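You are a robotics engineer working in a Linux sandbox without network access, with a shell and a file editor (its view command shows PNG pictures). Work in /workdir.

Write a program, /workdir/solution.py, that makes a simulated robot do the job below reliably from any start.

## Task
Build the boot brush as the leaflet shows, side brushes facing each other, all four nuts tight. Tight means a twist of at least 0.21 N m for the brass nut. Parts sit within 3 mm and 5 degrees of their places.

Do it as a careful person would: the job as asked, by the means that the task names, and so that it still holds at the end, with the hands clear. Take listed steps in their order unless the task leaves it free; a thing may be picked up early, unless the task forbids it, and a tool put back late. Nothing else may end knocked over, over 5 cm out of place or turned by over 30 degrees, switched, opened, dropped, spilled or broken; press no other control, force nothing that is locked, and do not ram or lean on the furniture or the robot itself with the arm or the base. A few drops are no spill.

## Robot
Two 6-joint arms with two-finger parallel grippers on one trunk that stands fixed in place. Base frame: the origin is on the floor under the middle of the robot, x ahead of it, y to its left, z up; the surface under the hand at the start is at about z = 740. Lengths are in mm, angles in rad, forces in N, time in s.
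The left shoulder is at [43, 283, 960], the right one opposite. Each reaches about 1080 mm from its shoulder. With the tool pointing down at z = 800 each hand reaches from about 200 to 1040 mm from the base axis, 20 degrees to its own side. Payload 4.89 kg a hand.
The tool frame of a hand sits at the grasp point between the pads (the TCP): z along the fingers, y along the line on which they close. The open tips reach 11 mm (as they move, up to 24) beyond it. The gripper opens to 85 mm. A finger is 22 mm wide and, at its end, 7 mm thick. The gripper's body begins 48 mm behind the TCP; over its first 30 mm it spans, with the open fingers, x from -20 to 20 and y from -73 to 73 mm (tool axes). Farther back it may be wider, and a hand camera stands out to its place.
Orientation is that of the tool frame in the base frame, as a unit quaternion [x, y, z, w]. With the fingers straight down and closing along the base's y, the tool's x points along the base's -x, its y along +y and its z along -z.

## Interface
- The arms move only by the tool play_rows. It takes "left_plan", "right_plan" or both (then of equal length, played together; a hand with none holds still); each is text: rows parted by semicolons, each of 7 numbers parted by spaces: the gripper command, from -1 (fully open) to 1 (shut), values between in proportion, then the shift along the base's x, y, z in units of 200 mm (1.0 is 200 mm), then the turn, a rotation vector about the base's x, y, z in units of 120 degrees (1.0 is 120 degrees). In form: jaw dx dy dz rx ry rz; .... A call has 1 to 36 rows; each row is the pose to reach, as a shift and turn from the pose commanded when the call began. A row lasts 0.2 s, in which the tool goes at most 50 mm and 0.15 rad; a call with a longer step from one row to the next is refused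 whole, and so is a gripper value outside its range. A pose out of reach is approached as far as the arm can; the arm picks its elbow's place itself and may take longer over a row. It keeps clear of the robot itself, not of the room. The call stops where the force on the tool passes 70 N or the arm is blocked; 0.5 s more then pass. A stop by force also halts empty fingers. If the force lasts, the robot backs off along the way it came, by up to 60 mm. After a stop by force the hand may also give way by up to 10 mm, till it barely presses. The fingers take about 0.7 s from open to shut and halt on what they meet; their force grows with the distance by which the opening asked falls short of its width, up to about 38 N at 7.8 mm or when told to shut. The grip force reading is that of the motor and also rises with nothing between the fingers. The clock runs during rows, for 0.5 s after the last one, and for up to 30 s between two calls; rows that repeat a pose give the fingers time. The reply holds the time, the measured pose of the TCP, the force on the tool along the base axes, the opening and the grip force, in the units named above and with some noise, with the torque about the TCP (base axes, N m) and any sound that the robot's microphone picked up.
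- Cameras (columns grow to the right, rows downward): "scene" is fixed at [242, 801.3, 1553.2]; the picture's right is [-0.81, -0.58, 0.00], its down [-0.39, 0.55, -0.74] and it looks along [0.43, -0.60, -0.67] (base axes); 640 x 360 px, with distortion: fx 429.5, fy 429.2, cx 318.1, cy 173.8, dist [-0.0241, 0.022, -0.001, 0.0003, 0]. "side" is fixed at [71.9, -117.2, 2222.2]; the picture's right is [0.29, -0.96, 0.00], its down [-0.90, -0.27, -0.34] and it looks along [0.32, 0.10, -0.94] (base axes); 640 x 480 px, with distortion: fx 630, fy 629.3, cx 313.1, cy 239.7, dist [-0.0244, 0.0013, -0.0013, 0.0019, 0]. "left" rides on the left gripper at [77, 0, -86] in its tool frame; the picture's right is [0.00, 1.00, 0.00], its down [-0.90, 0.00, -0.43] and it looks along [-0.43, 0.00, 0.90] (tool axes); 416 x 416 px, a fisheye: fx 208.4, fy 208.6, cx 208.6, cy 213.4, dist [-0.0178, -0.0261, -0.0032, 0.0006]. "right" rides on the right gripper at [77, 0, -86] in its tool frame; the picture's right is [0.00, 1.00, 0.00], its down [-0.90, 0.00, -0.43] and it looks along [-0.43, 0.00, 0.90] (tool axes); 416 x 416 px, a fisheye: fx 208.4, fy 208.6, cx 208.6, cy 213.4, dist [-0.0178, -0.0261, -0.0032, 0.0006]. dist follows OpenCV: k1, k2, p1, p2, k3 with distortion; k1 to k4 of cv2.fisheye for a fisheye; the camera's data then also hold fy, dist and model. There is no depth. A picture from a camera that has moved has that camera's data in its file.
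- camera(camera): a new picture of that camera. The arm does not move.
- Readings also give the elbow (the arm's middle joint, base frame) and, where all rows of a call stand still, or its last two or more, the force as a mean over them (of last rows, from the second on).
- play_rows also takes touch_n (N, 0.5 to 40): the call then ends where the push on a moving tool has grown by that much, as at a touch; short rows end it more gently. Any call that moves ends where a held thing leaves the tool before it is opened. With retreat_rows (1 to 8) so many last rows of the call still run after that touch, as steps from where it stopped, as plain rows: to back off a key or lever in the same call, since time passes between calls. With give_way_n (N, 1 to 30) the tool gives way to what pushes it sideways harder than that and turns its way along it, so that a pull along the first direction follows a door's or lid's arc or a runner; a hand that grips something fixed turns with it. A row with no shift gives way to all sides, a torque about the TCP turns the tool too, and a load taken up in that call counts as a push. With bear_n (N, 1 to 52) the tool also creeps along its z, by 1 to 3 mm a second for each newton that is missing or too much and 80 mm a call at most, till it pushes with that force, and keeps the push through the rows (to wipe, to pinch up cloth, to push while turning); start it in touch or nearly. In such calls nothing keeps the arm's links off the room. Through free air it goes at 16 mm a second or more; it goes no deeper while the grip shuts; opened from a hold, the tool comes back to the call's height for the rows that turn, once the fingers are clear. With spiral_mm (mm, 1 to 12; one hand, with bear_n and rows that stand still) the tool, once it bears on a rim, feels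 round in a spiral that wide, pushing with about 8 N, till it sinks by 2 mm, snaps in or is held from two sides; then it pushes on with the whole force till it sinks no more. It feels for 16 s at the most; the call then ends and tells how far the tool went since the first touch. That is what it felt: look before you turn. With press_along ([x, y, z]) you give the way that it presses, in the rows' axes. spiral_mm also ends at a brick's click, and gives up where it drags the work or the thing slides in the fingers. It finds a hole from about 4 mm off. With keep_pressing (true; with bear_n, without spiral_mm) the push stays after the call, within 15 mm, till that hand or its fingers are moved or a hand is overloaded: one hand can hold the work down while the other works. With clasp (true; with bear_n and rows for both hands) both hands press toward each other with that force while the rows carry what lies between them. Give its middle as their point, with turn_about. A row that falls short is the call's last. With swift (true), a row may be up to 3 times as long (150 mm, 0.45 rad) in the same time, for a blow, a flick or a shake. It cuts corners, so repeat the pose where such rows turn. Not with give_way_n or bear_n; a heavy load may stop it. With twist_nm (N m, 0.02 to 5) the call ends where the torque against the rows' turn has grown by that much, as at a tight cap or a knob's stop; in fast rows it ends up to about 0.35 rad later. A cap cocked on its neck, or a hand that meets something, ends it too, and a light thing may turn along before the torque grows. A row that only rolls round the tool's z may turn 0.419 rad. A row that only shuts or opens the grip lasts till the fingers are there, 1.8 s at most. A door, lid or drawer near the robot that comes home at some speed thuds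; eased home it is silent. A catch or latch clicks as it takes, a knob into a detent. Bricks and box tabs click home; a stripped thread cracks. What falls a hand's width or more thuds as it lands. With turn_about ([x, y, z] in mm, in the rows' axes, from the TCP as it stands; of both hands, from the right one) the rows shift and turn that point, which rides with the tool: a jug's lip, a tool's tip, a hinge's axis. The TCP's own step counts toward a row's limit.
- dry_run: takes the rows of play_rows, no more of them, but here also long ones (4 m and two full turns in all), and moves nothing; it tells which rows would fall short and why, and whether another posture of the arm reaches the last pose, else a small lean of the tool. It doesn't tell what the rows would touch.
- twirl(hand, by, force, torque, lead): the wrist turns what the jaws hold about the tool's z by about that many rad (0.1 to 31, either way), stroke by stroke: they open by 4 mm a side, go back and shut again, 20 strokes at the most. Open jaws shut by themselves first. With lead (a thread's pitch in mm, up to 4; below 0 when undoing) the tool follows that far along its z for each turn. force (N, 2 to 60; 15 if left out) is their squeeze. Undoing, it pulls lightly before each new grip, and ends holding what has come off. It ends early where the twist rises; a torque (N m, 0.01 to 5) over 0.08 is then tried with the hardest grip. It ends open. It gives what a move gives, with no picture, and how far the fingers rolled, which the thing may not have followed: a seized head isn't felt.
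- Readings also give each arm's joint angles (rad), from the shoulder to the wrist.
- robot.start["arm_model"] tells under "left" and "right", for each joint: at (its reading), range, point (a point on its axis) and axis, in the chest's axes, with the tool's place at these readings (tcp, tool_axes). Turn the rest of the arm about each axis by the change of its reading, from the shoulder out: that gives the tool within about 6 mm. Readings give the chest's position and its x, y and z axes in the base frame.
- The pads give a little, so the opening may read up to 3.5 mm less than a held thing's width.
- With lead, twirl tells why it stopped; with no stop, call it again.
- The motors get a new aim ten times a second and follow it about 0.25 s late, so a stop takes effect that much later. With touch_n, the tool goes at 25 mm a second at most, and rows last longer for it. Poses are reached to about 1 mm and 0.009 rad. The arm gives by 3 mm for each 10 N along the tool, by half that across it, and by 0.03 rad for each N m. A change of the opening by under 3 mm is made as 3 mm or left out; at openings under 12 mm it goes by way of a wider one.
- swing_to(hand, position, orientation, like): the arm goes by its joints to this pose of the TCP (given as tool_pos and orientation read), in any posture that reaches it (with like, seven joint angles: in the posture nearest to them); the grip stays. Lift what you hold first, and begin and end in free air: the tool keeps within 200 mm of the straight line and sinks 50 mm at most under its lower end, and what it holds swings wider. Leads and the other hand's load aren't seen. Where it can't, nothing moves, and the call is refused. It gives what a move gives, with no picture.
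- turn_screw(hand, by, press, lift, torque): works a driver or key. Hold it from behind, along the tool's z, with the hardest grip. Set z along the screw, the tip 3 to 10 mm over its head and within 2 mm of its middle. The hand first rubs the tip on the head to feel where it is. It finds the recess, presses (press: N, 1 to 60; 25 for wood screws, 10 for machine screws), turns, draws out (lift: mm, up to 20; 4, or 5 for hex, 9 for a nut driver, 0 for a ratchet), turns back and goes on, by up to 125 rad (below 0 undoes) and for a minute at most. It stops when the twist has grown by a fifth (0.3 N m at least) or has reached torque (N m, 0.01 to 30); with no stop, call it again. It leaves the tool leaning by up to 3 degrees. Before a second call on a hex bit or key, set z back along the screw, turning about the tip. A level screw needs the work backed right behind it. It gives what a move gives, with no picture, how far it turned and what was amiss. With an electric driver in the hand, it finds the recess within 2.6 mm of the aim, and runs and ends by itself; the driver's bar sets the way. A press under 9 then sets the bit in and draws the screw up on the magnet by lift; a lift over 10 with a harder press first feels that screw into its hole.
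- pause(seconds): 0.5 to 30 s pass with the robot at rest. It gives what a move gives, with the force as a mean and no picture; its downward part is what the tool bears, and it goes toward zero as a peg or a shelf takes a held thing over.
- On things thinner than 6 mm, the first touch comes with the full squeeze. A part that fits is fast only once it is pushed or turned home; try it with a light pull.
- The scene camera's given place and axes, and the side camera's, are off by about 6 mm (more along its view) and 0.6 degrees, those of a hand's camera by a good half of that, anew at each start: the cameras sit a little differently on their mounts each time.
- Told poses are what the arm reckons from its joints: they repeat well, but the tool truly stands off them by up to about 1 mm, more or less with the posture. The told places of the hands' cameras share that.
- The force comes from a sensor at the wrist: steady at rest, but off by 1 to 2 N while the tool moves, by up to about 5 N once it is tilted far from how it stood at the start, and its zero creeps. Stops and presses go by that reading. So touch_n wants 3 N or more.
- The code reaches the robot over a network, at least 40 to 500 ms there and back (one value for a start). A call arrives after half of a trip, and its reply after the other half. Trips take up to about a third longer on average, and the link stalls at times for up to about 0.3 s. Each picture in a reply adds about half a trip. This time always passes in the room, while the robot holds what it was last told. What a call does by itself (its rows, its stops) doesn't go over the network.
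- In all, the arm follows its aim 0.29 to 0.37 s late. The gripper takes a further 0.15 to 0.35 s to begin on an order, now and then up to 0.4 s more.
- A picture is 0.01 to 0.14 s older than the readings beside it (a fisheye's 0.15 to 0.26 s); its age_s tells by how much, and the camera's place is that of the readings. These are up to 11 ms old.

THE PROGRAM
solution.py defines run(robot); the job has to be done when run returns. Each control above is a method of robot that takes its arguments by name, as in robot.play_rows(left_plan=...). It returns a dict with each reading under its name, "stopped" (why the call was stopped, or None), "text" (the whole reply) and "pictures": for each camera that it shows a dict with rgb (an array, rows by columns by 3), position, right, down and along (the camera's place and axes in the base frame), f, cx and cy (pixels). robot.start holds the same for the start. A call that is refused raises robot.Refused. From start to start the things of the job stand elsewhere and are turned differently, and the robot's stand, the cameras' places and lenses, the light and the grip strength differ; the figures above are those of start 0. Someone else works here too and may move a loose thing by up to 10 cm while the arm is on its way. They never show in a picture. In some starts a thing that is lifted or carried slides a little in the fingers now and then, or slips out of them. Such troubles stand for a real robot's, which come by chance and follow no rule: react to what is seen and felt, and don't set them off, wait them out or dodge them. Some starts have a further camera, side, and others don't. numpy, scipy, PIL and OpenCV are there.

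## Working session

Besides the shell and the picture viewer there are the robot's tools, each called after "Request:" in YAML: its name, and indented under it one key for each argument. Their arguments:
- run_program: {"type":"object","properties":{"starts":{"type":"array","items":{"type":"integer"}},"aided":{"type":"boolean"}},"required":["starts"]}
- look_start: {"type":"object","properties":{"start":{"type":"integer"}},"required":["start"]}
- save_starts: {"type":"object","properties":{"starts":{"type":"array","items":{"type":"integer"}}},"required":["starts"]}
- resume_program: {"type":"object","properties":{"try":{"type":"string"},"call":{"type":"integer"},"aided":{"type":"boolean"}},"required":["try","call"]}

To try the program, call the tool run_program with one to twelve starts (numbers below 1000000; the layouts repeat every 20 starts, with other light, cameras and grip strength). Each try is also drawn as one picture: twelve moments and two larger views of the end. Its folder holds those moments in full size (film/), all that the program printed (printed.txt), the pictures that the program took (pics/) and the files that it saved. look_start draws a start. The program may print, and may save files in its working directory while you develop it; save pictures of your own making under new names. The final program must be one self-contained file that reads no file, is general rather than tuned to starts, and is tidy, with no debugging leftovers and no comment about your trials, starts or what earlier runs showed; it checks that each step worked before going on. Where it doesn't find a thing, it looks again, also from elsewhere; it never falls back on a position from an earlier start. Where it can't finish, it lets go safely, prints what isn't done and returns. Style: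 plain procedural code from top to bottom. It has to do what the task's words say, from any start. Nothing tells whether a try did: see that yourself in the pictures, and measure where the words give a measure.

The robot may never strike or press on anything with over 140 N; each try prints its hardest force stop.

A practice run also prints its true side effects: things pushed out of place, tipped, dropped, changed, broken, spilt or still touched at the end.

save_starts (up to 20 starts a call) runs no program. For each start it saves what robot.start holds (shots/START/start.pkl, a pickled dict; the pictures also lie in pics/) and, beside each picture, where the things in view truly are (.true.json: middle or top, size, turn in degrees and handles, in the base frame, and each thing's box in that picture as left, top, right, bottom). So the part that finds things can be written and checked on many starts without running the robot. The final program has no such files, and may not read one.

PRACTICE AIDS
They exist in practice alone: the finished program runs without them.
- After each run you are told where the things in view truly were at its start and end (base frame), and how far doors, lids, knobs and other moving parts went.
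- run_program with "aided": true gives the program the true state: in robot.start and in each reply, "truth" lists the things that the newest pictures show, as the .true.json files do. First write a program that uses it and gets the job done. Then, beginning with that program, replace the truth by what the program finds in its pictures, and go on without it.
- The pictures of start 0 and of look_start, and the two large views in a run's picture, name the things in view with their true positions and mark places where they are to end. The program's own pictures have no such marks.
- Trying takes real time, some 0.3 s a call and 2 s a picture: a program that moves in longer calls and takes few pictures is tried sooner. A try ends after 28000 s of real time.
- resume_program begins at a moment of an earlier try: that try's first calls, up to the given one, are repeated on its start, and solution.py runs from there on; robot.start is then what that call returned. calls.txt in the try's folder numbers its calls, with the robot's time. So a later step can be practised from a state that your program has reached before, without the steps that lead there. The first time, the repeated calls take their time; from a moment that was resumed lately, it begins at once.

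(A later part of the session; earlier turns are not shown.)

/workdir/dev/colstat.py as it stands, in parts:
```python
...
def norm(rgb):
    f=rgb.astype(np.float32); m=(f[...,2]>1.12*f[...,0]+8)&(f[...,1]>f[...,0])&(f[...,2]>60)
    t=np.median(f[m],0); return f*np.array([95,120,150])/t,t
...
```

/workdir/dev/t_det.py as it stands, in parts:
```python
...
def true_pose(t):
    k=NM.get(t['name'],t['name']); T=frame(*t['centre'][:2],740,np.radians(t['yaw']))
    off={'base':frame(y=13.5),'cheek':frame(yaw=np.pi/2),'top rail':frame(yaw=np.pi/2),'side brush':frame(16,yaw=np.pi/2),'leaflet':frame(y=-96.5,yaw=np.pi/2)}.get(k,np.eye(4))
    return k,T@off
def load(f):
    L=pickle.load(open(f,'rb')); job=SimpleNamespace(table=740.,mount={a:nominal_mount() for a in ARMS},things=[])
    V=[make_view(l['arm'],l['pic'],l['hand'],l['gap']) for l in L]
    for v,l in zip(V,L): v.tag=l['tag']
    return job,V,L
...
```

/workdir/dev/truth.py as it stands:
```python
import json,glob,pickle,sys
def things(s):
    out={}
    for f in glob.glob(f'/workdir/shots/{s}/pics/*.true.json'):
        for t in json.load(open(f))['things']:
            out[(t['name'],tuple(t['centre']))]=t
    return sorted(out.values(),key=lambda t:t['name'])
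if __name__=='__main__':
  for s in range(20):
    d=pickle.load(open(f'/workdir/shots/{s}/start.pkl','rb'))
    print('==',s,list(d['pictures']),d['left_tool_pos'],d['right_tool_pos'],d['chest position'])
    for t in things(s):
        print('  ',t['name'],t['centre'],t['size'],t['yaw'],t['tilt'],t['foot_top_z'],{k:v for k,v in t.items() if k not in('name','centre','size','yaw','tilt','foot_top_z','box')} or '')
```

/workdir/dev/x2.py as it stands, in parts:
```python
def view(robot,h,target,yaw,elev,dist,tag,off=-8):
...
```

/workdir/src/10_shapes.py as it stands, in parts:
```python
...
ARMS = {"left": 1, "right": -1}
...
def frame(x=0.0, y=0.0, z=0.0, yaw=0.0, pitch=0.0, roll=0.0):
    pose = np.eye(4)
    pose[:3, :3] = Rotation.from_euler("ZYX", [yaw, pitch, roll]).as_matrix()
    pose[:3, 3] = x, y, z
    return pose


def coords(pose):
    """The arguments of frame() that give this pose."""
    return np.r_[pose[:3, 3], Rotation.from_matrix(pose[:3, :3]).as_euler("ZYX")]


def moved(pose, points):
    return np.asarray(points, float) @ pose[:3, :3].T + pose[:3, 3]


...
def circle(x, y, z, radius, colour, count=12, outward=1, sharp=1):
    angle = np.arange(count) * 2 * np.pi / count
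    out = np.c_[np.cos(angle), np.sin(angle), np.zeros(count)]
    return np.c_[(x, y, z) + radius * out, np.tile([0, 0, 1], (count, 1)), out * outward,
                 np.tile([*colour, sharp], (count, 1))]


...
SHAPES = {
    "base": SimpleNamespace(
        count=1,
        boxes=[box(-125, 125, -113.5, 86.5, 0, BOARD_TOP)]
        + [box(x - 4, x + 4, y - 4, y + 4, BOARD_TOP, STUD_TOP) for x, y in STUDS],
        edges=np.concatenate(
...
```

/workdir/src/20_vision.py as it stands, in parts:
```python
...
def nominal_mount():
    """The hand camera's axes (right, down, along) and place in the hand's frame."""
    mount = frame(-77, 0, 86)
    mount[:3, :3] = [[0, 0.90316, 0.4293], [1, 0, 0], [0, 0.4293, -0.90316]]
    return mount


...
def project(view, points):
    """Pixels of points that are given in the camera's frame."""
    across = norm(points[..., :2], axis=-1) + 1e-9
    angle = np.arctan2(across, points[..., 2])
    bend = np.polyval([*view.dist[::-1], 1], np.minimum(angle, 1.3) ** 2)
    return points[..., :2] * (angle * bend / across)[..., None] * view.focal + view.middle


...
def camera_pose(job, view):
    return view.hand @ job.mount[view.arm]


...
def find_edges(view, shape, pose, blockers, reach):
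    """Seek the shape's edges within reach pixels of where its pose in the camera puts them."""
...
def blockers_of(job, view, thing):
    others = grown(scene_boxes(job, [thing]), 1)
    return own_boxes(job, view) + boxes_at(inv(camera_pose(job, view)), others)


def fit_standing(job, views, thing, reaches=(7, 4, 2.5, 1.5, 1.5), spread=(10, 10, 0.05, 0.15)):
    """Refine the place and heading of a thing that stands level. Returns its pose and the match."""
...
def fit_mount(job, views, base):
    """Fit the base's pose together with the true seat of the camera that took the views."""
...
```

```bash
cd /workdir && cat src/20_vision.py && cat dev/collect.py && cat dev/t_det.py
```

```text
# ---------------------------------------------------------------- pictures

def nominal_mount():
    """The hand camera's axes (right, down, along) and place in the hand's frame."""
    mount = frame(-77, 0, 86)
    mount[:3, :3] = [[0, 0.90316, 0.4293], [1, 0, 0], [0, 0.4293, -0.90316]]
    return mount


def make_view(arm, picture, hand, gap):
    """A hand camera's picture, its colours scaled so that the table looks alike in all."""
    rgb = picture["rgb"].astype(np.float32)
    red, green, blue = np.moveaxis(rgb, -1, 0)
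    table = (blue > 1.12 * red + 6) & (green > red) & (blue > 50)
    if table.sum() > 500:
        rgb *= (TABLE_COLOUR / np.median(rgb[table], 0)).astype(np.float32)
    hand = hand.copy()
    axes = np.c_[picture["right"], picture["down"], picture["along"]]
    hand[:3, :3] = Rotation.from_matrix(axes @ nominal_mount()[:3, :3].T).as_matrix()
    return SimpleNamespace(
        arm=arm, rgb=rgb, hand=hand, gap=gap, held=[], dist=np.array(picture["dist"]),
        focal=np.array([picture["f"], picture["fy"]]), middle=np.array([picture["cx"], picture["cy"]]))


def project(view, points):
    """Pixels of points that are given in the camera's frame."""
    across = norm(points[..., :2], axis=-1) + 1e-9
    angle = np.arctan2(across, points[..., 2])
    bend = np.polyval([*view.dist[::-1], 1], np.minimum(angle, 1.3) ** 2)
    return points[..., :2] * (angle * bend / across)[..., None] * view.focal + view.middle


def sample(image, pixels, mode=cv2.INTER_LINEAR):
    pixels = pixels.astype(np.float32)
    return cv2.remap(image, pixels[..., 0], pixels[..., 1], mode)


def in_picture(view, pixels):
    size = np.array(view.rgb.shape[1::-1])
    return norm(pixels - size / 2, axis=-1) < 0.47 * size.min()


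def grown(boxes, by):
    return [(middle, half + by) for middle, half in boxes]


def own_boxes(job, view):
    """What the hand itself puts in the way of its camera, in the camera's frame."""
    return boxes_at(inv(job.mount[view.arm]), grown(hand_boxes(view.gap), 1.5) + grown(view.held, 2))


def camera_pose(job, view):
    return view.hand @ job.mount[view.arm]


def materials(rgb):
    """For each material, how much each pixel looks like it, from 0 to 1."""
    red, green, blue = np.moveaxis(rgb, -1, 0)
    total = red + green + blue + 6
    warm, yellow, light = (red - blue) / total, (green - (red + blue) / 2) / total, total / 3

    def over(value, low, high):
        return np.clip((value - low) / (high - low), 0, 1)

    wood = over(warm, 0.0, 0.08) * over(yellow, 0.04, 0.02)
    grey = over(warm, -0.11, -0.075) * over(warm, 0.09, 0.04)
    return {
        "table": over(warm, -0.06, -0.11) * over(light, 30, 50),
        "steel": grey * over(light, 100, 140),
        "paper": over(warm, -0.08, -0.04) * over(warm, 0.14, 0.09) * over(light, 90, 125),
        "brass": over(warm, 0.03, 0.12) * over(yellow, 0.015, 0.04),
        "beech": wood * over(yellow, -0.03, -0.015) * over(light, 70, 100),
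        "board": wood * over(yellow, -0.005, -0.02) * over(light, 40, 58),
        "bristle": wood * over(warm, 0.1, 0.17) * over(light, 85, 62),
        "black": over(warm, -0.1, -0.05) * over(warm, 0.2, 0.13) * over(light, 60, 42),
    }


# ---------------------------------------------------------------- fitting a shape to its edges

def find_edges(view, shape, pose, blockers, reach):
    """Seek the shape's edges within reach pixels of where its pose in the camera puts them."""
    edges, turn = shape.edges, pose[:3, :3].T
    points, face, side = moved(pose, edges[:, :3]), edges[:, 3:6] @ turn, edges[:, 6:9] @ turn
    sight = unit(points)
    facing, siding = -(face * sight).sum(1), -(side * sight).sum(1)
    shows = (((facing > 0.1) & ((siding < 0) | (edges[:, 12] > 0)))
             | ((siding > 0.1) & (facing < 0) & (edges[:, 12] == 0)))
    pixels = project(view, points)
    blockers = blockers + grown(boxes_at(pose, shape.boxes), -0.2)
    shows &= in_picture(view, pixels) & ~hidden(points + 1.2 * (face + side), blockers)
    index = np.flatnonzero(shows)
    if not len(index):
        return edges[:0, :3], np.zeros((0, 2)), np.zeros((0, 2)), 0
    points, pixels = points[index], pixels[index]
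    tangent = unit(project(view, points + 0.1 * np.cross(face, side)[index]) - pixels)
    outward = np.where(facing[:, None] > 0, side, face)[index]
    normal = tangent[:, ::-1] * [1, -1]
    normal *= np.sign(((project(view, points + 0.1 * outward) - pixels) * normal).sum(1))[:, None]
    steps = np.arange(-reach - 2, reach + 2.01, 0.25)
    grid = pixels[:, None] + normal[:, None] * steps[:, None]
    colours = sum(sample(view.rgb, grid + s * tangent[:, None], cv2.INTER_CUBIC) for s in (-0.7, 0.7)) / 2
    profile = (colours * edges[index, None, 9:12]).sum(-1)
    fall = -4 * gaussian_filter1d(profile, 2.5, axis=1, order=1)[:, 7:-7]
    steps = steps[7:-7]
    best = np.clip((fall / (1 + 0.7 * (steps / reach) ** 2)).argmax(1), 1, len(steps) - 2)
    row = np.arange(len(best))
    for _ in range(2):
        best = np.clip(best + np.sign(fall[row, best + 1] - fall[row, best - 1]).astype(int)
                       * (np.maximum(fall[row, best + 1], fall[row, best - 1]) > fall[row, best]),
                       1, len(steps) - 2)
    a, b, c = fall[row, best - 1], fall[row, best], fall[row, best + 1]
    offset = steps[best] + 0.25 * np.clip((a - c) / (2 * (a - 2 * b + c) - 1e-9), -1, 1)
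    good = (b >= a) & (b >= c) & (b > 3.5)
    return edges[index[good], :3], (pixels + normal * offset[:, None])[good], normal[good], len(index)


def fit_edges(views, shape, placing, blockers, spread, reaches):
    """Fit the parameters of placing(x, view), the shape's pose in that view's camera.

    spread is how far each parameter is expected to be from zero. Returns the
    parameters and the share of the edges in view that were met within a pixel.
    """
    spread = np.array(spread, float)
    x = np.zeros(len(spread))
    for reach in reaches:
        found = [find_edges(view, shape, placing(x, view), blocks, reach)
                 for view, blocks in zip(views, blockers)]

        def misses(at):
            return np.concatenate([((project(view, moved(placing(at, view), points)) - pixels) * normal).sum(1)
                                   for view, (points, pixels, normal, _) in zip(views, found)])

        miss = misses(x)
        slope = np.stack([(misses(x + d) - miss) / 1e-3 for d in np.diag(spread) * 1e-3], 1)
        step = np.zeros(len(x))
        for _ in range(6):
            weight = 1 / (1 + ((miss + slope @ step) / (0.25 * reach)) ** 2)
            step = -np.linalg.solve(slope.T @ (slope * weight[:, None]) + np.eye(len(x)),
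                                    slope.T @ (miss * weight) + x / spread)
        x = x + step * spread
    return x, (np.abs(misses(x)) < 1).sum() / max(20, sum(f[3] for f in found))


def scene_boxes(job, without=()):
    return [b for thing in job.things if not any(thing is t for t in without) and thing.holder is None
            for b in boxes_at(thing.pose, SHAPES[thing.kind].boxes)]


def blockers_of(job, view, thing):
    others = grown(scene_boxes(job, [thing]), 1)
    return own_boxes(job, view) + boxes_at(inv(camera_pose(job, view)), others)


def fit_standing(job, views, thing, reaches=(7, 4, 2.5, 1.5, 1.5), spread=(10, 10, 0.05, 0.15)):
    """Refine the place and heading of a thing that stands level. Returns its pose and the match."""
    def placing(x, view):
        return inv(camera_pose(job, view)) @ frame(*x[:3]) @ thing.pose @ frame(yaw=x[3])

    x, match = fit_edges(views, SHAPES[thing.kind], placing,
                         [blockers_of(job, view, thing) for view in views], spread, reaches)
    return frame(*x[:3]) @ thing.pose @ frame(yaw=x[3]), match


def fit_mount(job, views, base):
    """Fit the base's pose together with the true seat of the camera that took the views."""
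    arm = views[0].arm

    def placing(x, view):
        return inv(camera_pose(job, view) @ frame(*x[4:])) @ frame(*x[:3]) @ base.pose @ frame(yaw=x[3])

    x, match = fit_edges(views, SHAPES["base"], placing, [blockers_of(job, view, base) for view in views],
                         [10, 10, 5, 0.1, 3, 3, 3, 0.007, 0.007, 0.007], (9, 6, 4, 2.5, 1.5, 1.5))
    return frame(*x[:3]) @ base.pose @ frame(yaw=x[3]), job.mount[arm] @ frame(*x[4:]), match


# ---------------------------------------------------------------- finding things

CELL = 2.5
AREA = (180.0, 1100.0, -780.0, 820.0)


def plan_maps(job, views, height):
    """Maps of each material at this height over the table, and of where the air is free."""
    xs, ys = np.arange(*AREA[:2], CELL), np.arange(*AREA[2:], CELL)
    grid = np.stack([*np.meshgrid(xs, ys), np.full((len(ys), len(xs)), job.table + height)], -1)
    sums, weights = {}, np.full(grid.shape[:2], 1e-3, np.float32)
    free = np.zeros(grid.shape[:2], np.float32)
    for view in views:
        camera = camera_pose(job, view)
        near = np.s_[slice(*np.searchsorted(ys, camera[1, 3] + np.array([-420, 420]))),
                     slice(*np.searchsorted(xs, camera[0, 3] + np.array([-420, 420])))]
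        points = moved(inv(camera), grid[near])
        pixels = project(view, points)
        steep = (camera[2, 3] - job.table - height) / norm(points, axis=-1)
        weight = sample(view.clear, pixels) * np.clip((steep - 0.66) / 0.34, 0, 1) ** 2
        for name, likeness in view.materials.items():
            seen = sample(likeness, pixels)
            sums.setdefault(name, np.zeros_like(free))[near] += weight * seen
            if name == "table":
                free[near] = np.maximum(free[near], seen * (weight > 0.02))
        weights[near] += weight
    return {name: total / weights for name, total in sums.items()}, free


def mark_materials(job, view):
    """Add to a view the materials that it shows and the pixels that the hand leaves clear."""
    view.materials = materials(cv2.GaussianBlur(view.rgb, (0, 0), 0.7))
    rows, columns = np.indices(view.rgb.shape[:2])
    view.clear = in_picture(view, np.stack([columns, rows], -1)).astype(np.float32)
    for part in own_boxes(job, view):
        hull = cv2.convexHull(project(view, skin([part], 12)).round().astype(np.int32))
        cv2.fillConvexPoly(view.clear, hull, 0)


def stencil(rectangles, yaw, radius, margin=0.0):
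    """The rectangles, grown by the margin and turned by yaw, as a picture of map cells."""
    x, y = np.meshgrid(*[np.arange(-radius, radius + 1) * CELL] * 2)
    along, across = x * np.cos(yaw) + y * np.sin(yaw), y * np.cos(yaw) - x * np.sin(yaw)
    inside = [np.minimum.reduce([along - x0, x1 - along, across - y0, y1 - across])
              for x0, x1, y0, y1 in rectangles]
    return np.clip((np.max(inside, 0) + margin) / CELL + 0.5, 0, 1).astype(np.float32)


def candidates(maps, faces, yaws, count):
    """The best places for faces of these materials with free air round them: score, x, y, yaw."""
    rectangles = [face[1] for face in faces]
    radius = int(max(np.hypot(max(-r[0], r[1]), max(-r[2], r[3])) for r in rectangles) / CELL) + 7
    free = maps[min(face[2] for face in faces)][1]
    best, best_yaw = np.zeros_like(free), np.zeros_like(free)

    def mean_under(image, mask):
        return cv2.filter2D(image, -1, mask / mask.sum(), borderType=cv2.BORDER_CONSTANT)

    for yaw in yaws:
        ring = stencil(rectangles, yaw, radius, 10) - stencil(rectangles, yaw, radius, 2.5)
        score = mean_under(free, ring) ** 2
        for material, bounds, height in faces:
            share = mean_under(maps[height][0][material], stencil([bounds], yaw, radius, -1.5))
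            score *= np.maximum(share, 0) ** (1 / len(faces))
        best_yaw[score > best] = yaw
        best = np.maximum(best, score)
    found = []
    for _ in range(count):
        row, column = np.unravel_index(best.argmax(), best.shape)
        found.append((best[row, column], AREA[0] + column * CELL, AREA[2] + row * CELL, best_yaw[row, column]))
        cv2.circle(best, (int(column), int(row)), 10, 0, -1)
    return found
import numpy as np, pickle
from scipy.spatial.transform import Rotation as Rot
FLIP=np.diag([-1.,1,-1])
S={'aim':{},'r':None}
LOG=[]
def frame(x=0.,y=0.,z=0.,yaw=0.,pitch=0.,roll=0.):
    T=np.eye(4); T[:3,:3]=Rot.from_euler('ZYX',[yaw,pitch,roll]).as_matrix(); T[:3,3]=x,y,z
    return T
def hand(arm):
    T=np.eye(4); T[:3,:3]=Rot.from_quat(S['r'][arm+'_orientation']).as_matrix()@FLIP; T[:3,3]=S['r'][arm+'_tool_pos']; return T
def coords(T): return np.r_[T[:3,3],Rot.from_matrix(T[:3,:3]).as_euler('ZYX')]
def go(robot,arm,q,hold=3):
    q0=coords(S['aim'][arm]); q=np.array(q,float); d=q-q0
    n=int(max(1,np.ceil(np.linalg.norm(d[:3])/45),np.ceil(np.linalg.norm(d[3:])/0.14)))
    P=[frame(*(q0+d*k/n)) for k in range(1,n+1)]+[frame(*q)]*hold
    for i in range(0,len(P),20):
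        A=S['aim'][arm]; rows=[]
        for T in P[i:i+20]:
            rows.append(' '.join('%.5f'%v for v in [-1,*((T[:3,3]-A[:3,3])/200),*(Rot.from_matrix(T[:3,:3]@A[:3,:3].T).as_rotvec()/(2*np.pi/3))]))
        S['r']=robot.play_rows(**{arm+'_plan':';'.join(rows)}); S['aim'][arm]=T
    e=np.linalg.norm(hand(arm)[:3,3]-q[:3])
    if e>2 or S['r']['stopped']: print('short',arm,q.round(1),e,S['r']['stopped']); S['aim'][arm]=hand(arm)
def shot(robot,arm,tag):
    r=robot.camera(camera=arm)
    LOG.append(dict(tag=tag,arm=arm,pic=r['pictures'][arm],hand=hand(arm),gap=S['r'][arm+'_finger_gap'],truth=r.get('truth')))
def run(robot):
    S['r']=robot.start
    for a in ('left','right'): S['aim'][a]=hand(a)
    b=[t for t in robot.start['truth'] if 'base' in t['name']][0]['centre']
    for a,s in (('left',1),('right',-1)):
        q=coords(S['aim'][a]); q[2]=1050; go(robot,a,q,0); go(robot,a,[480,s*520,1050,0,0,0])
    for a,s in (('left',1),('right',-1)):
        for x,y in ((480,520),(760,520),(760,300),(740,90),(480,90),(480,300)):
            go(robot,a,[x,s*y,1050,0,0,0]); shot(robot,a,'survey')
        for yaw,back,z,pitch in ((0,0,950,0),(-120,0,950,0),(-60,20,1000,0.3),(60,20,1000,0.3),(120,0,950,0),(0,90,960,-0.45)):
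            y=np.radians(yaw)
            go(robot,a,[b[0]-back*np.cos(y),b[1]-back*np.sin(y),z,y,pitch,0]); shot(robot,a,'calib')
        go(robot,a,[480,s*300,1050,0,0,0],0); go(robot,a,[480,s*520,1050,0,0,0])
    pickle.dump(LOG,open('log.pkl','wb'))
import sys,glob,pickle,time
exec(open('/workdir/src/10_shapes.py').read()); exec(open('/workdir/src/20_vision.py').read())
sys.path.insert(0,'/workdir/dev')
from truth import things
np.set_printoptions(suppress=True,precision=2,linewidth=200)
NM={'boot brush base':'base','wooden cheek':'cheek','brass nut':'nut','boot brush leaflet':'leaflet'}
def true_pose(t):
    k=NM.get(t['name'],t['name']); T=frame(*t['centre'][:2],740,np.radians(t['yaw']))
    off={'base':frame(y=13.5),'cheek':frame(yaw=np.pi/2),'top rail':frame(yaw=np.pi/2),'side brush':frame(16,yaw=np.pi/2),'leaflet':frame(y=-96.5,yaw=np.pi/2)}.get(k,np.eye(4))
    return k,T@off
def load(f):
    L=pickle.load(open(f,'rb')); job=SimpleNamespace(table=740.,mount={a:nominal_mount() for a in ARMS},things=[])
    V=[make_view(l['arm'],l['pic'],l['hand'],l['gap']) for l in L]
    for v,l in zip(V,L): v.tag=l['tag']
    return job,V,L
if __name__=='__main__':
  for f in sorted(glob.glob('/workdir/runs/008_*/log.pkl')):
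    job,V,L=load(f); s=f.split('start')[1].split('/')[0]; T=[true_pose(t) for t in things(s)]
    t0=time.time(); sv=[v for v in V if v.tag=='survey']
    for v in sv: mark_materials(job,v)
    maps={h:plan_maps(job,sv,h) for h in {fc[2] for sh in SHAPES.values() for fc in sh.faces}}
    print('==',s,round(time.time()-t0,1))
    for k,sh in SHAPES.items():
        yaws={'nut':[0],'leaflet':np.radians(np.arange(-30,31,2))}.get(k,np.radians(np.arange(0,360 if k in('cheek','side brush') else 180,5)))
        c=candidates(maps,sh.faces,yaws,sh.count+1)
        out=[]
        for sc,x,y,yaw in c:
            e=[(np.hypot(P[0,3]-x,P[1,3]-y),np.degrees(wrap(coords(P)[3]-yaw))) for kk,P in T if kk==k] or [(0,0)]
            out.append('%.2f d%.0f a%.0f'%(sc,*min(e)))
        print('  ',k,' | '.join(out))
    print(round(time.time()-t0,1))
```

View /workdir/start0/pics/000_scene.png

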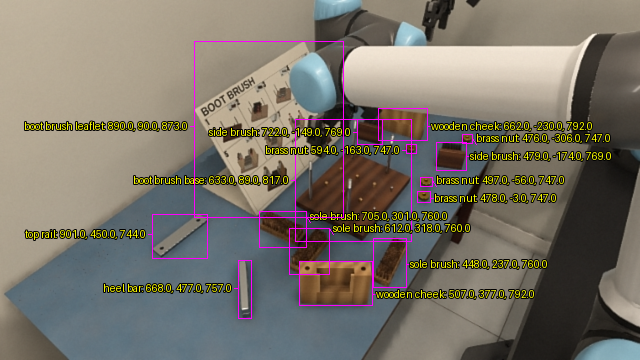

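```bash
cd /workdir && cat dev/truth.py dev/mont.py && ls runs/008_start0 runs/008_start0/film | head -40 && python3 - <<'E'
import sys; sys.path.insert(0,'dev')
from truth import things
for t in things(0): print(t)
E
```

```text
import json,glob,pickle,sys
def things(s):
    out={}
    for f in glob.glob(f'/workdir/shots/{s}/pics/*.true.json'):
        for t in json.load(open(f))['things']:
            out[(t['name'],tuple(t['centre']))]=t
    return sorted(out.values(),key=lambda t:t['name'])
if __name__=='__main__':
  for s in range(20):
    d=pickle.load(open(f'/workdir/shots/{s}/start.pkl','rb'))
    print('==',s,list(d['pictures']),d['left_tool_pos'],d['right_tool_pos'],d['chest position'])
    for t in things(s):
        print('  ',t['name'],t['centre'],t['size'],t['yaw'],t['tilt'],t['foot_top_z'],{k:v for k,v in t.items() if k not in('name','centre','size','yaw','tilt','foot_top_z','box')} or '')
import sys
from PIL import Image, ImageDraw
def mont(files,out,cols=3,scale=1.5,crop=None):
    ims=[Image.open(f).convert('RGB') for f in files]
    if crop: ims=[i.crop(crop) for i in ims]
    w,h=int(max(i.size[0] for i in ims)*scale),int(max(i.size[1] for i in ims)*scale)
    W=Image.new('RGB',(w*min(cols,len(ims)),h*((len(ims)+cols-1)//cols)))
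    for k,i in enumerate(ims):
        j=i.resize((int(i.size[0]*scale),int(i.size[1]*scale)),Image.LANCZOS)
        ImageDraw.Draw(j).text((3,3),files[k].split('/')[-1],fill=(255,255,0))
        W.paste(j,(w*(k%cols),h*(k//cols)))
    W.save(out)
if __name__=='__main__':
    mont(sys.argv[3:],'/workdir/dev/m.png',int(sys.argv[1]),float(sys.argv[2]))
runs/008_start0:
calls.txt
film
film.png
log.pkl
pics
printed.txt
solution.py

runs/008_start0/film:
00_0s.png
01_5s.png
02_18s.png
03_23s.png
04_30s.png
05_46s.png
06_52s.png
07_63s.png
08_69s.png
09_77s.png
10_92s.png
11_94s.png
{'name': 'boot brush base', 'centre': [633.0, 89.0, 817.0], 'size': [250.0, 200.0, 154.0], 'yaw': -90.0, 'tilt': 0, 'foot_top_z': [740.0, 894.0], 'box': [35, 112, 206, 261]}
{'name': 'boot brush leaflet', 'centre': [890.0, 90.0, 873.0], 'size': [420.0, 193.0, 265.0], 'yaw': -89.0, 'tilt': 0, 'foot_top_z': [740.0, 1005.0], 'box': [42, 239, 262, 395]}
{'name': 'brass nut', 'centre': [476.0, -306.0, 747.0], 'size': [30.0, 30.0, 14.0], 'yaw': 42.0, 'tilt': 0, 'foot_top_z': [740.0, 754.0], 'box': [2, 123, 14, 142]}
{'name': 'brass nut', 'centre': [594.0, -163.0, 747.0], 'size': [30.0, 30.0, 14.0], 'yaw': -101.0, 'tilt': 0, 'foot_top_z': [740.0, 754.0], 'box': [32, 158, 44, 174]}
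{'name': 'brass nut', 'centre': [478.0, -3.0, 747.0], 'size': [30.0, 30.0, 14.0], 'yaw': -80.0, 'tilt': 0, 'foot_top_z': [740.0, 754.0], 'box': [76, 87, 97, 108]}
{'name': 'brass nut', 'centre': [497.0, -56.0, 747.0], 'size': [30.0, 30.0, 14.0], 'yaw': -21.0, 'tilt': 0, 'foot_top_z': [740.0, 754.0], 'box': [57, 103, 75, 123]}
{'name': 'heel bar', 'centre': [668.0, 477.0, 757.0], 'size': [120.0, 16.0, 34.0], 'yaw': 135.0, 'tilt': 0, 'foot_top_z': [740.0, 774.0], 'box': [311, 167, 362, 220]}
{'name': 'side brush', 'centre': [479.0, -174.0, 769.0], 'size': [44.0, 72.0, 59.0], 'yaw': 114.0, 'tilt': 0, 'foot_top_z': [740.0, 799.0], 'box': [6, 84, 56, 146]}
{'name': 'side brush', 'centre': [722.0, -149.0, 769.0], 'size': [44.0, 72.0, 59.0], 'yaw': 103.0, 'tilt': 0, 'foot_top_z': [740.0, 799.0], 'box': [33, 201, 67, 243]}
{'name': 'sole brush', 'centre': [448.0, 237.0, 760.0], 'size': [110.0, 36.0, 41.0], 'yaw': 97.0, 'tilt': 0, 'foot_top_z': [740.0, 781.0], 'box': [182, 48, 259, 81]}
{'name': 'sole brush', 'centre': [612.0, 318.0, 760.0], 'size': [110.0, 36.0, 41.0], 'yaw': -88.0, 'tilt': 0, 'foot_top_z': [740.0, 781.0], 'box': [234, 147, 303, 177]}
{'name': 'sole brush', 'centre': [705.0, 301.0, 760.0], 'size': [110.0, 36.0, 41.0], 'yaw': 5.0, 'tilt': 0, 'foot_top_z': [740.0, 781.0], 'box': [242, 180, 266, 243]}
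{'name': 'top rail', 'centre': [730.0, -399.0, 744.0], 'size': [32.0, 140.0, 8.0], 'yaw': -35.0, 'tilt': 0, 'foot_top_z': [740.0, 748.0], 'box': [-1, 202, 10, 224]}
{'name': 'top rail', 'centre': [901.0, 450.0, 744.0], 'size': [32.0, 140.0, 8.0], 'yaw': 177.0, 'tilt': 0, 'foot_top_z': [740.0, 748.0], 'box': [273, 272, 325, 289]}
{'name': 'wooden cheek', 'centre': [662.0, -230.0, 792.0], 'size': [32.0, 140.0, 105.0], 'yaw': 98.0, 'tilt': 0, 'foot_top_z': [740.0, 845.0], 'box': [-4, 164, 42, 246]}
{'name': 'wooden cheek', 'centre': [507.0, 377.0, 792.0], 'size': [32.0, 140.0, 105.0], 'yaw': -55.0, 'tilt': 0, 'foot_top_z': [740.0, 845.0], 'box': [264, 45, 357, 156]}
```

```bash
cd /workdir && cat > dev/t_fit.py <<'E'
import sys
sys.argv=sys.argv
exec(open('/workdir/dev/t_det.py').read().split("if __name__")[0])
rng=np.random.default_rng(0)
def draw(job,view,thing,scale=3,reach=2):
    im=cv2.resize(np.clip(view.rgb,0,255).astype(np.uint8),None,fx=scale,fy=scale,interpolation=cv2.INTER_CUBIC)
    for t in thing:
        pose=inv(camera_pose(job,view))@t.pose
        p,px,n,c=find_edges(view,SHAPES[t.kind],pose,blockers_of(job,view,t),reach)
        if not len(p): continue
        q=project(view,moved(pose,p))
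        for a,b in zip(q,px):
            cv2.circle(im,tuple(np.round((a+.5)*scale-.5).astype(int)),0,(0,255,0),-1)
            cv2.circle(im,tuple(np.round((b+.5)*scale-.5).astype(int)),0,(255,0,0),-1)
    return im
if __name__=='__main__':
  for f in sorted(glob.glob('/workdir/runs/008_*/log.pkl')):
    job,V,L=load(f); s=f.split('start')[1].split('/')[0]; T=[true_pose(t) for t in things(s)]
    job.things=[SimpleNamespace(kind=k,pose=P.copy(),holder=None,true=P) for k,P in T]
    base=[t for t in job.things if t.kind=='base'][0]
    print('==',s)
    for arm in ARMS:
        base.pose=base.true@frame(*rng.normal(0,5,2),0,rng.normal(0,.03))
        t0=time.time()
        P,M,m=fit_mount(job,[v for v in V if v.tag=='calib' and v.arm==arm],base)
        job.mount[arm]=M; base.pose=P
        e=coords(inv(base.true)@P); mm=coords(inv(nominal_mount())@M)
        print(arm,'base',e[:3],np.degrees(e[3]).round(2),'mount',mm[:3],np.degrees(mm[3:]),'match %.2f'%m,'t %.1f'%(time.time()-t0))
        for v in [v for v in V if v.tag=='calib' and v.arm==arm]:
            Q,m=fit_standing(job,[v],base,(2.5,1.5,1.5)); e=coords(inv(P)@Q); print('      ',e[:3],np.degrees(e[3]).round(2),'%.2f'%m)
E
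python3 dev/t_fit.py
```

```text
== 0
left base [-0.39  0.2  -0.14] -0.36 mount [ 1.57  1.79 -0.21] [ 0.24  0.28 -0.06] match 0.99 t 0.2
       [-0.01 -0.01  0.  ] 0.05 0.99
       [0.03 0.11 0.  ] -0.02 0.96
       [ 0.05  0.02 -0.  ] 0.08 0.99
       [ 0.1  -0.11 -0.  ] -0.09 1.00
       [-0.23  0.   -0.  ] 0.02 0.98
       [ 0.04 -0.02  0.  ] 0.0 1.00
right base [-0.11  0.1   0.42] -0.26 mount [ 0.86 -0.75 -7.61] [-0.3   0.18  0.04] match 0.98 t 0.2
       [-0.07 -0.08  0.  ] 0.03 0.98
       [ 0.23 -0.05  0.  ] -0.02 0.97
       [-0.19 -0.04  0.  ] -0.01 1.00
       [-0.04  0.11 -0.  ] -0.05 1.00
       [ 0.03  0.07 -0.  ] -0.01 0.97
       [-0.01  0.02  0.  ] -0.01 1.00
== 1
left base [-0.35  0.16  0.19] 0.12 mount [1.19 4.77 3.57] [-0.23  0.13  0.11] match 0.97 t 0.2
       [-0.27 -0.02  0.  ] 0.04 0.97
       [0.21 0.13 0.  ] -0.04 0.93
       [ 0.15 -0.08  0.  ] 0.03 1.00
       [ 0.1  -0.19 -0.  ] -0.06 0.99
       [-0.18  0.17 -0.  ] -0.02 0.99
       [ 0.07 -0.08  0.01] -0.02 0.96
right base [ 0.29  0.6  -0.46] 0.01 mount [3.15 2.49 0.99] [-0.24 -0.21 -0.19] match 0.97 t 0.2
       [-0.01  0.07  0.  ] -0.03 0.97
       [ 0.05 -0.04 -0.  ] -0.02 0.97
       [-0.03 -0.15 -0.  ] 0.07 0.97
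       [-0.11 -0.07 -0.  ] -0.1 0.99
       [ 0.15  0.17 -0.  ] -0.0 0.97
       [-0.07 -0.03  0.01] 0.03 0.95
== 15
left base [0.5  0.46 0.7 ] -0.05 mount [-0.56 -1.91  1.72] [-0.1  -0.16 -0.24] match 0.95 t 0.2
       [-0.25 -0.04 -0.  ] -0.01 0.96
       [-0.13  0.14  0.01] -0.03 0.94
       [ 0.02 -0.25 -0.  ] 0.03 0.99
       [-0.08  0.17 -0.  ] -0.06 0.99
       [ 0.23 -0.21 -0.  ] -0.01 0.90
       [ 0.24  0.21 -0.  ] 0.04 0.93
right base [ 1.38  0.02 -0.32] -0.04 mount [ 1.8 -1.3  1.5] [ 0.17  0.07 -0.26] match 0.96 t 0.2
       [-0.21 -0.    0.  ] 0.01 0.98
       [ 0.04 -0.04  0.  ] 0.08 0.96
       [-0.06 -0.19  0.  ] 0.08 0.99
       [-0.12  0.03 -0.  ] -0.05 0.99
       [0.26 0.04 0.  ] -0.08 0.95
       [ 0.1   0.12 -0.  ] -0.03 0.90
== 2
left base [-0.06  0.26  0.13] 0.03 mount [ 4.05  1.65 -4.1 ] [ 0.05  0.49 -0.22] match 0.98 t 0.2
       [ 0.06 -0.11 -0.  ] 0.01 0.98
       [0.11 0.   0.  ] -0.05 0.96
       [-0.15  0.05  0.  ] 0.0 0.99
       [ 0.04  0.11 -0.  ] -0.02 1.00
       [-0.14 -0.03 -0.  ] 0.06 0.98
       [ 0.02 -0.01  0.01] -0.04 0.98
right base [ 0.09 -0.35 -0.13] 0.17 mount [-1.33 -0.62 -4.75] [-0.11 -0.01  0.35] match 0.98 t 0.2
       [-0.08 -0.07  0.  ] 0.01 0.95
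       [ 0.13 -0.   -0.  ] -0.04 0.97
       [-0.06 -0.06  0.  ] -0.01 0.97
       [-0.02  0.06 -0.  ] -0.01 1.00
       [-0.06  0.04 -0.  ] 0.09 0.99
       [0.05 0.02 0.  ] -0.02 0.98
== 3
left base [ 1.2   0.46 -0.22] -0.07 mount [2.83 1.65 0.39] [-0.34  0.25 -0.33] match 0.97 t 0.2
       [ 0.14 -0.13 -0.  ] -0.01 0.98
       [-0.23 -0.12 -0.  ] 0.03 0.95
       [ 0.17  0.16 -0.  ] -0.05 0.99
       [-0.09  0.    0.  ] -0.0 0.99
       [0.13 0.01 0.  ] 0.02 0.99
       [-0.14  0.14  0.  ] -0.02 0.96
right base [0.99 0.92 0.57] -0.01 mount [-1.68 -1.11  0.88] [-0.09  0.26 -0.01] match 0.97 t 0.2
       [ 0.02 -0.12  0.  ] 0.02 0.97
       [-0.04 -0.02 -0.  ] 0.0 0.95
       [0.14 0.14 0.  ] -0.0 0.97
       [ 0.05 -0.01 -0.  ] 0.03 1.00
       [-0.07  0.02 -0.  ] 0.02 0.98
       [-0.    0.02 -0.  ] -0.11 0.97
== 8
left base [-0.18  0.17  0.69] -0.41 mount [ 1.44  3.77 -0.25] [-0.23  0.07 -0.08] match 0.97 t 0.2
       [0.09 0.14 0.  ] 0.07 0.97
       [-0.26 -0.05  0.  ] -0.03 0.96
       [ 0.07  0.1  -0.  ] -0.01 0.99
       [ 0.05  0.02 -0.  ] 0.02 0.96
       [ 0.07 -0.16 -0.  ] 0.02 0.98
       [0.02 0.   0.  ] -0.06 0.99
right base [-0.15  0.23  0.7 ] -0.29 mount [-0.62  4.24 -2.53] [ 0.   -0.03  0.02] match 0.98 t 0.2
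       [-0.05 -0.17  0.  ] -0.05 0.96
       [-0.2  -0.12 -0.  ] 0.02 0.99
       [0.02 0.16 0.  ] -0.02 1.00
       [0.15 0.13 0.  ] 0.03 1.00
       [ 0.06 -0.08 -0.  ] -0.01 1.00
       [-0.04  0.07  0.  ] -0.03 0.97
```

```bash
cd /workdir && cat > dev/t_fit2.py <<'E'
exec(open('/workdir/dev/t_fit.py').read().rsplit("if __name__",1)[0])
import collections
R=collections.defaultdict(list)
for f in sorted(glob.glob('/workdir/runs/008_*/log.pkl')):
    job,V,L=load(f); s=f.split('start')[1].split('/')[0]; T=[true_pose(t) for t in things(s)]
    job.things=[SimpleNamespace(kind=k,pose=P.copy(),holder=None,true=P) for k,P in T]
    base=[t for t in job.things if t.kind=='base'][0]
    for arm in ARMS:
        base.pose,job.mount[arm],m=fit_mount(job,[v for v in V if v.tag=='calib' and v.arm==arm],base)
    for t in job.things:
        if t.kind=='base': continue
        sv=sorted([v for v in V if v.tag=='survey'],key=lambda v:norm(camera_pose(job,v)[:2,3]-t.true[:2,3]))[:3]
        t.pose=t.true@frame(*rng.normal(0,3,2),0,rng.normal(0,.03))
        t.pose,m=fit_standing(job,sv,t)
        e=coords(inv(t.true)@t.pose); R[t.kind].append([e[0],e[1],np.degrees(e[3]),m])
    if s=='0':
        sv=[v for v in V if v.tag=='survey']
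        ims=[draw(job,sv[i],job.things,2) for i in (2,5,8,11)]
        cv2.imwrite('dev/m.png',np.vstack([np.hstack(ims[:2]),np.hstack(ims[2:])])[...,::-1])
for k,r in R.items():
    r=np.array(r); print(k,'mean',r.mean(0),'sd',r.std(0),'max',np.abs(r[:,:3]).max(0),'minmatch',r[:,3].min().round(2))
E
python3 dev/t_fit2.py
```

```text
leaflet mean [ 0.33  0.44 -0.02  0.71] sd [0.45 2.8  0.22 0.06] max [0.82 5.57 0.29] minmatch 0.61
nut mean [-0.09 -0.04 -0.08  0.98] sd [0.6  0.78 1.62 0.04] max [1.62 1.57 3.27] minmatch 0.86
heel bar mean [0.43 0.55 0.19 0.99] sd [0.98 0.7  0.34 0.01] max [2.27 1.4  0.81] minmatch 0.96
side brush mean [ 0.17  0.05 -0.15  0.78] sd [1.31 0.44 0.41 0.08] max [2.24 0.87 0.7 ] minmatch 0.67
sole brush mean [ 0.26  0.02 -0.12  0.75] sd [1.78 0.89 0.74 0.06] max [3.58 1.65 2.08] minmatch 0.62
top rail mean [0.23 0.06 0.05 1.  ] sd [0.7  0.65 0.32 0.  ] max [1.61 1.46 0.58] minmatch 0.99
cheek mean [-0.15  0.32 -0.15  0.94] sd [0.66 0.38 0.31 0.03] max [1.47 1.2  0.59] minmatch 0.88
```

View /workdir/dev/m.png

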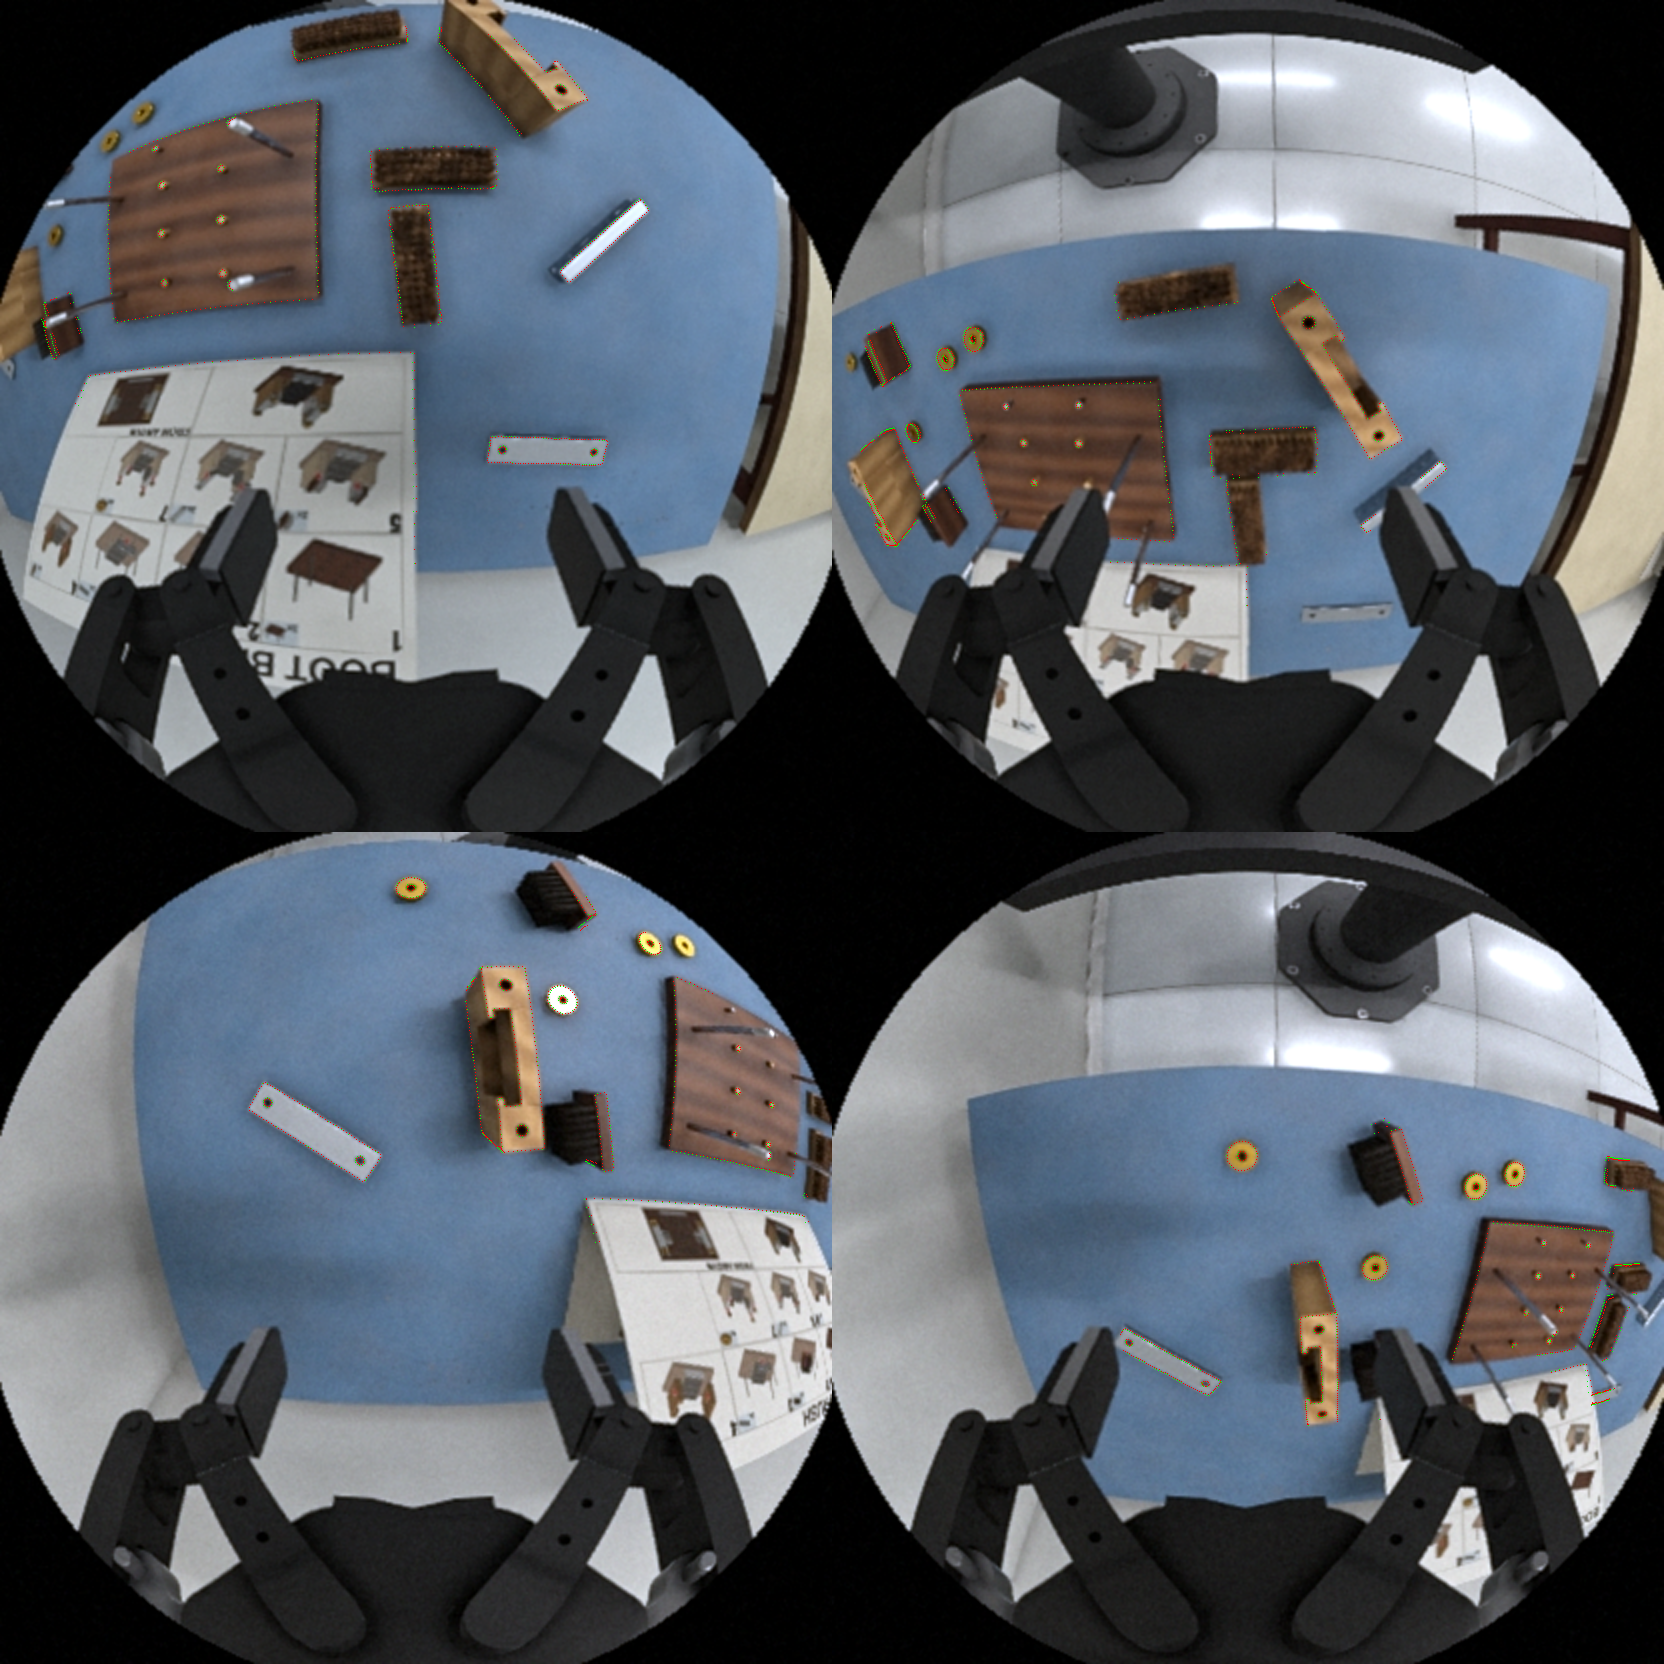

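```bash
cd /workdir && python3 - <<'E'
import pickle,numpy as np
d=pickle.load(open('shots/0/start.pkl','rb'))
for a in ('left','right'):
    print(a, d[a+'_tool_pos'], d[a+'_elbow'])
    m=d['arm_model'][a]
    if isinstance(m,dict):
        for k,v in m.items():
            if k=='joints':
                for j in v: print('  ',j)
            else: print(k,v)
    else: print(m)
E
```

```text
left [623.6, 216.0, 1005.9] [169.8, 399.0, 1370.1]
at [0.12165, 0.26616, 0.0, 1.62159, 1.88775, 1.57097, 0.1213]
range [[-2.96706, 2.96706], [-1.65806, 1.95477], [0.0, 0.0], [0.03491, 2.86234], [-1.15192, 4.76475], [-2.96706, 2.96706], [-3.05433, 3.05433]]
point [[60.0, 420.0, 0.0], [43.3, 283.0, 0.0], [43.3, 283.0, 0.0], [170.1, 399.5, 410.0], [539.8, 354.3, 287.8], [524.4, 228.3, 287.8], [623.7, 216.2, 187.8]]
axis [[0.0, 0.0, -1.0], [0.1213, 0.9926, 0.0], [0.0, 0.0, 0.0], [0.1213, 0.9926, 0.0], [-0.1213, -0.9926, 0.0], [0.9926, -0.1213, 0.0], [0.0, -0.0002, 1.0]]
slides [False, False, False, False, False, False, False]
tcp [623.7, 216.2, 45.8]
tool_axes [[-1.0, 0.0002, 0.0], [0.0002, 1.0, 0.0002], [0.0, 0.0002, -1.0]]
right [623.8, -270.7, 1063.9] [141.9, -410.9, 1377.1]
at [0.02793, 0.1953, 0.0, 1.55753, 1.75249, 1.57149, 0.0281]
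range [[-2.96706, 2.96706], [-1.65806, 1.95477], [0.0, 0.0], [0.03491, 2.86234], [-1.15192, 4.76475], [-2.96706, 2.96706], [-3.05433, 3.05433]]
point [[60.0, -420.0, 0.0], [56.2, -282.1, 0.0], [56.2, -282.1, 0.0], [142.3, -410.7, 416.9], [527.6, -399.9, 346.0], [524.1, -273.0, 346.0], [624.0, -270.3, 245.9]]
axis [[0.0, 0.0, 1.0], [-0.0279, 0.9996, 0.0], [0.0, 0.0, 0.0], [-0.0279, 0.9996, 0.0], [0.0279, -0.9996, 0.0], [-0.9996, -0.0279, 0.0004], [-0.0004, -0.0007, -1.0]]
slides [False, False, False, False, False, False, False]
tcp [624.0, -270.4, 103.9]
tool_axes [[-1.0, 0.0002, 0.0004], [0.0002, 1.0, -0.0007], [-0.0004, -0.0007, -1.0]]
```

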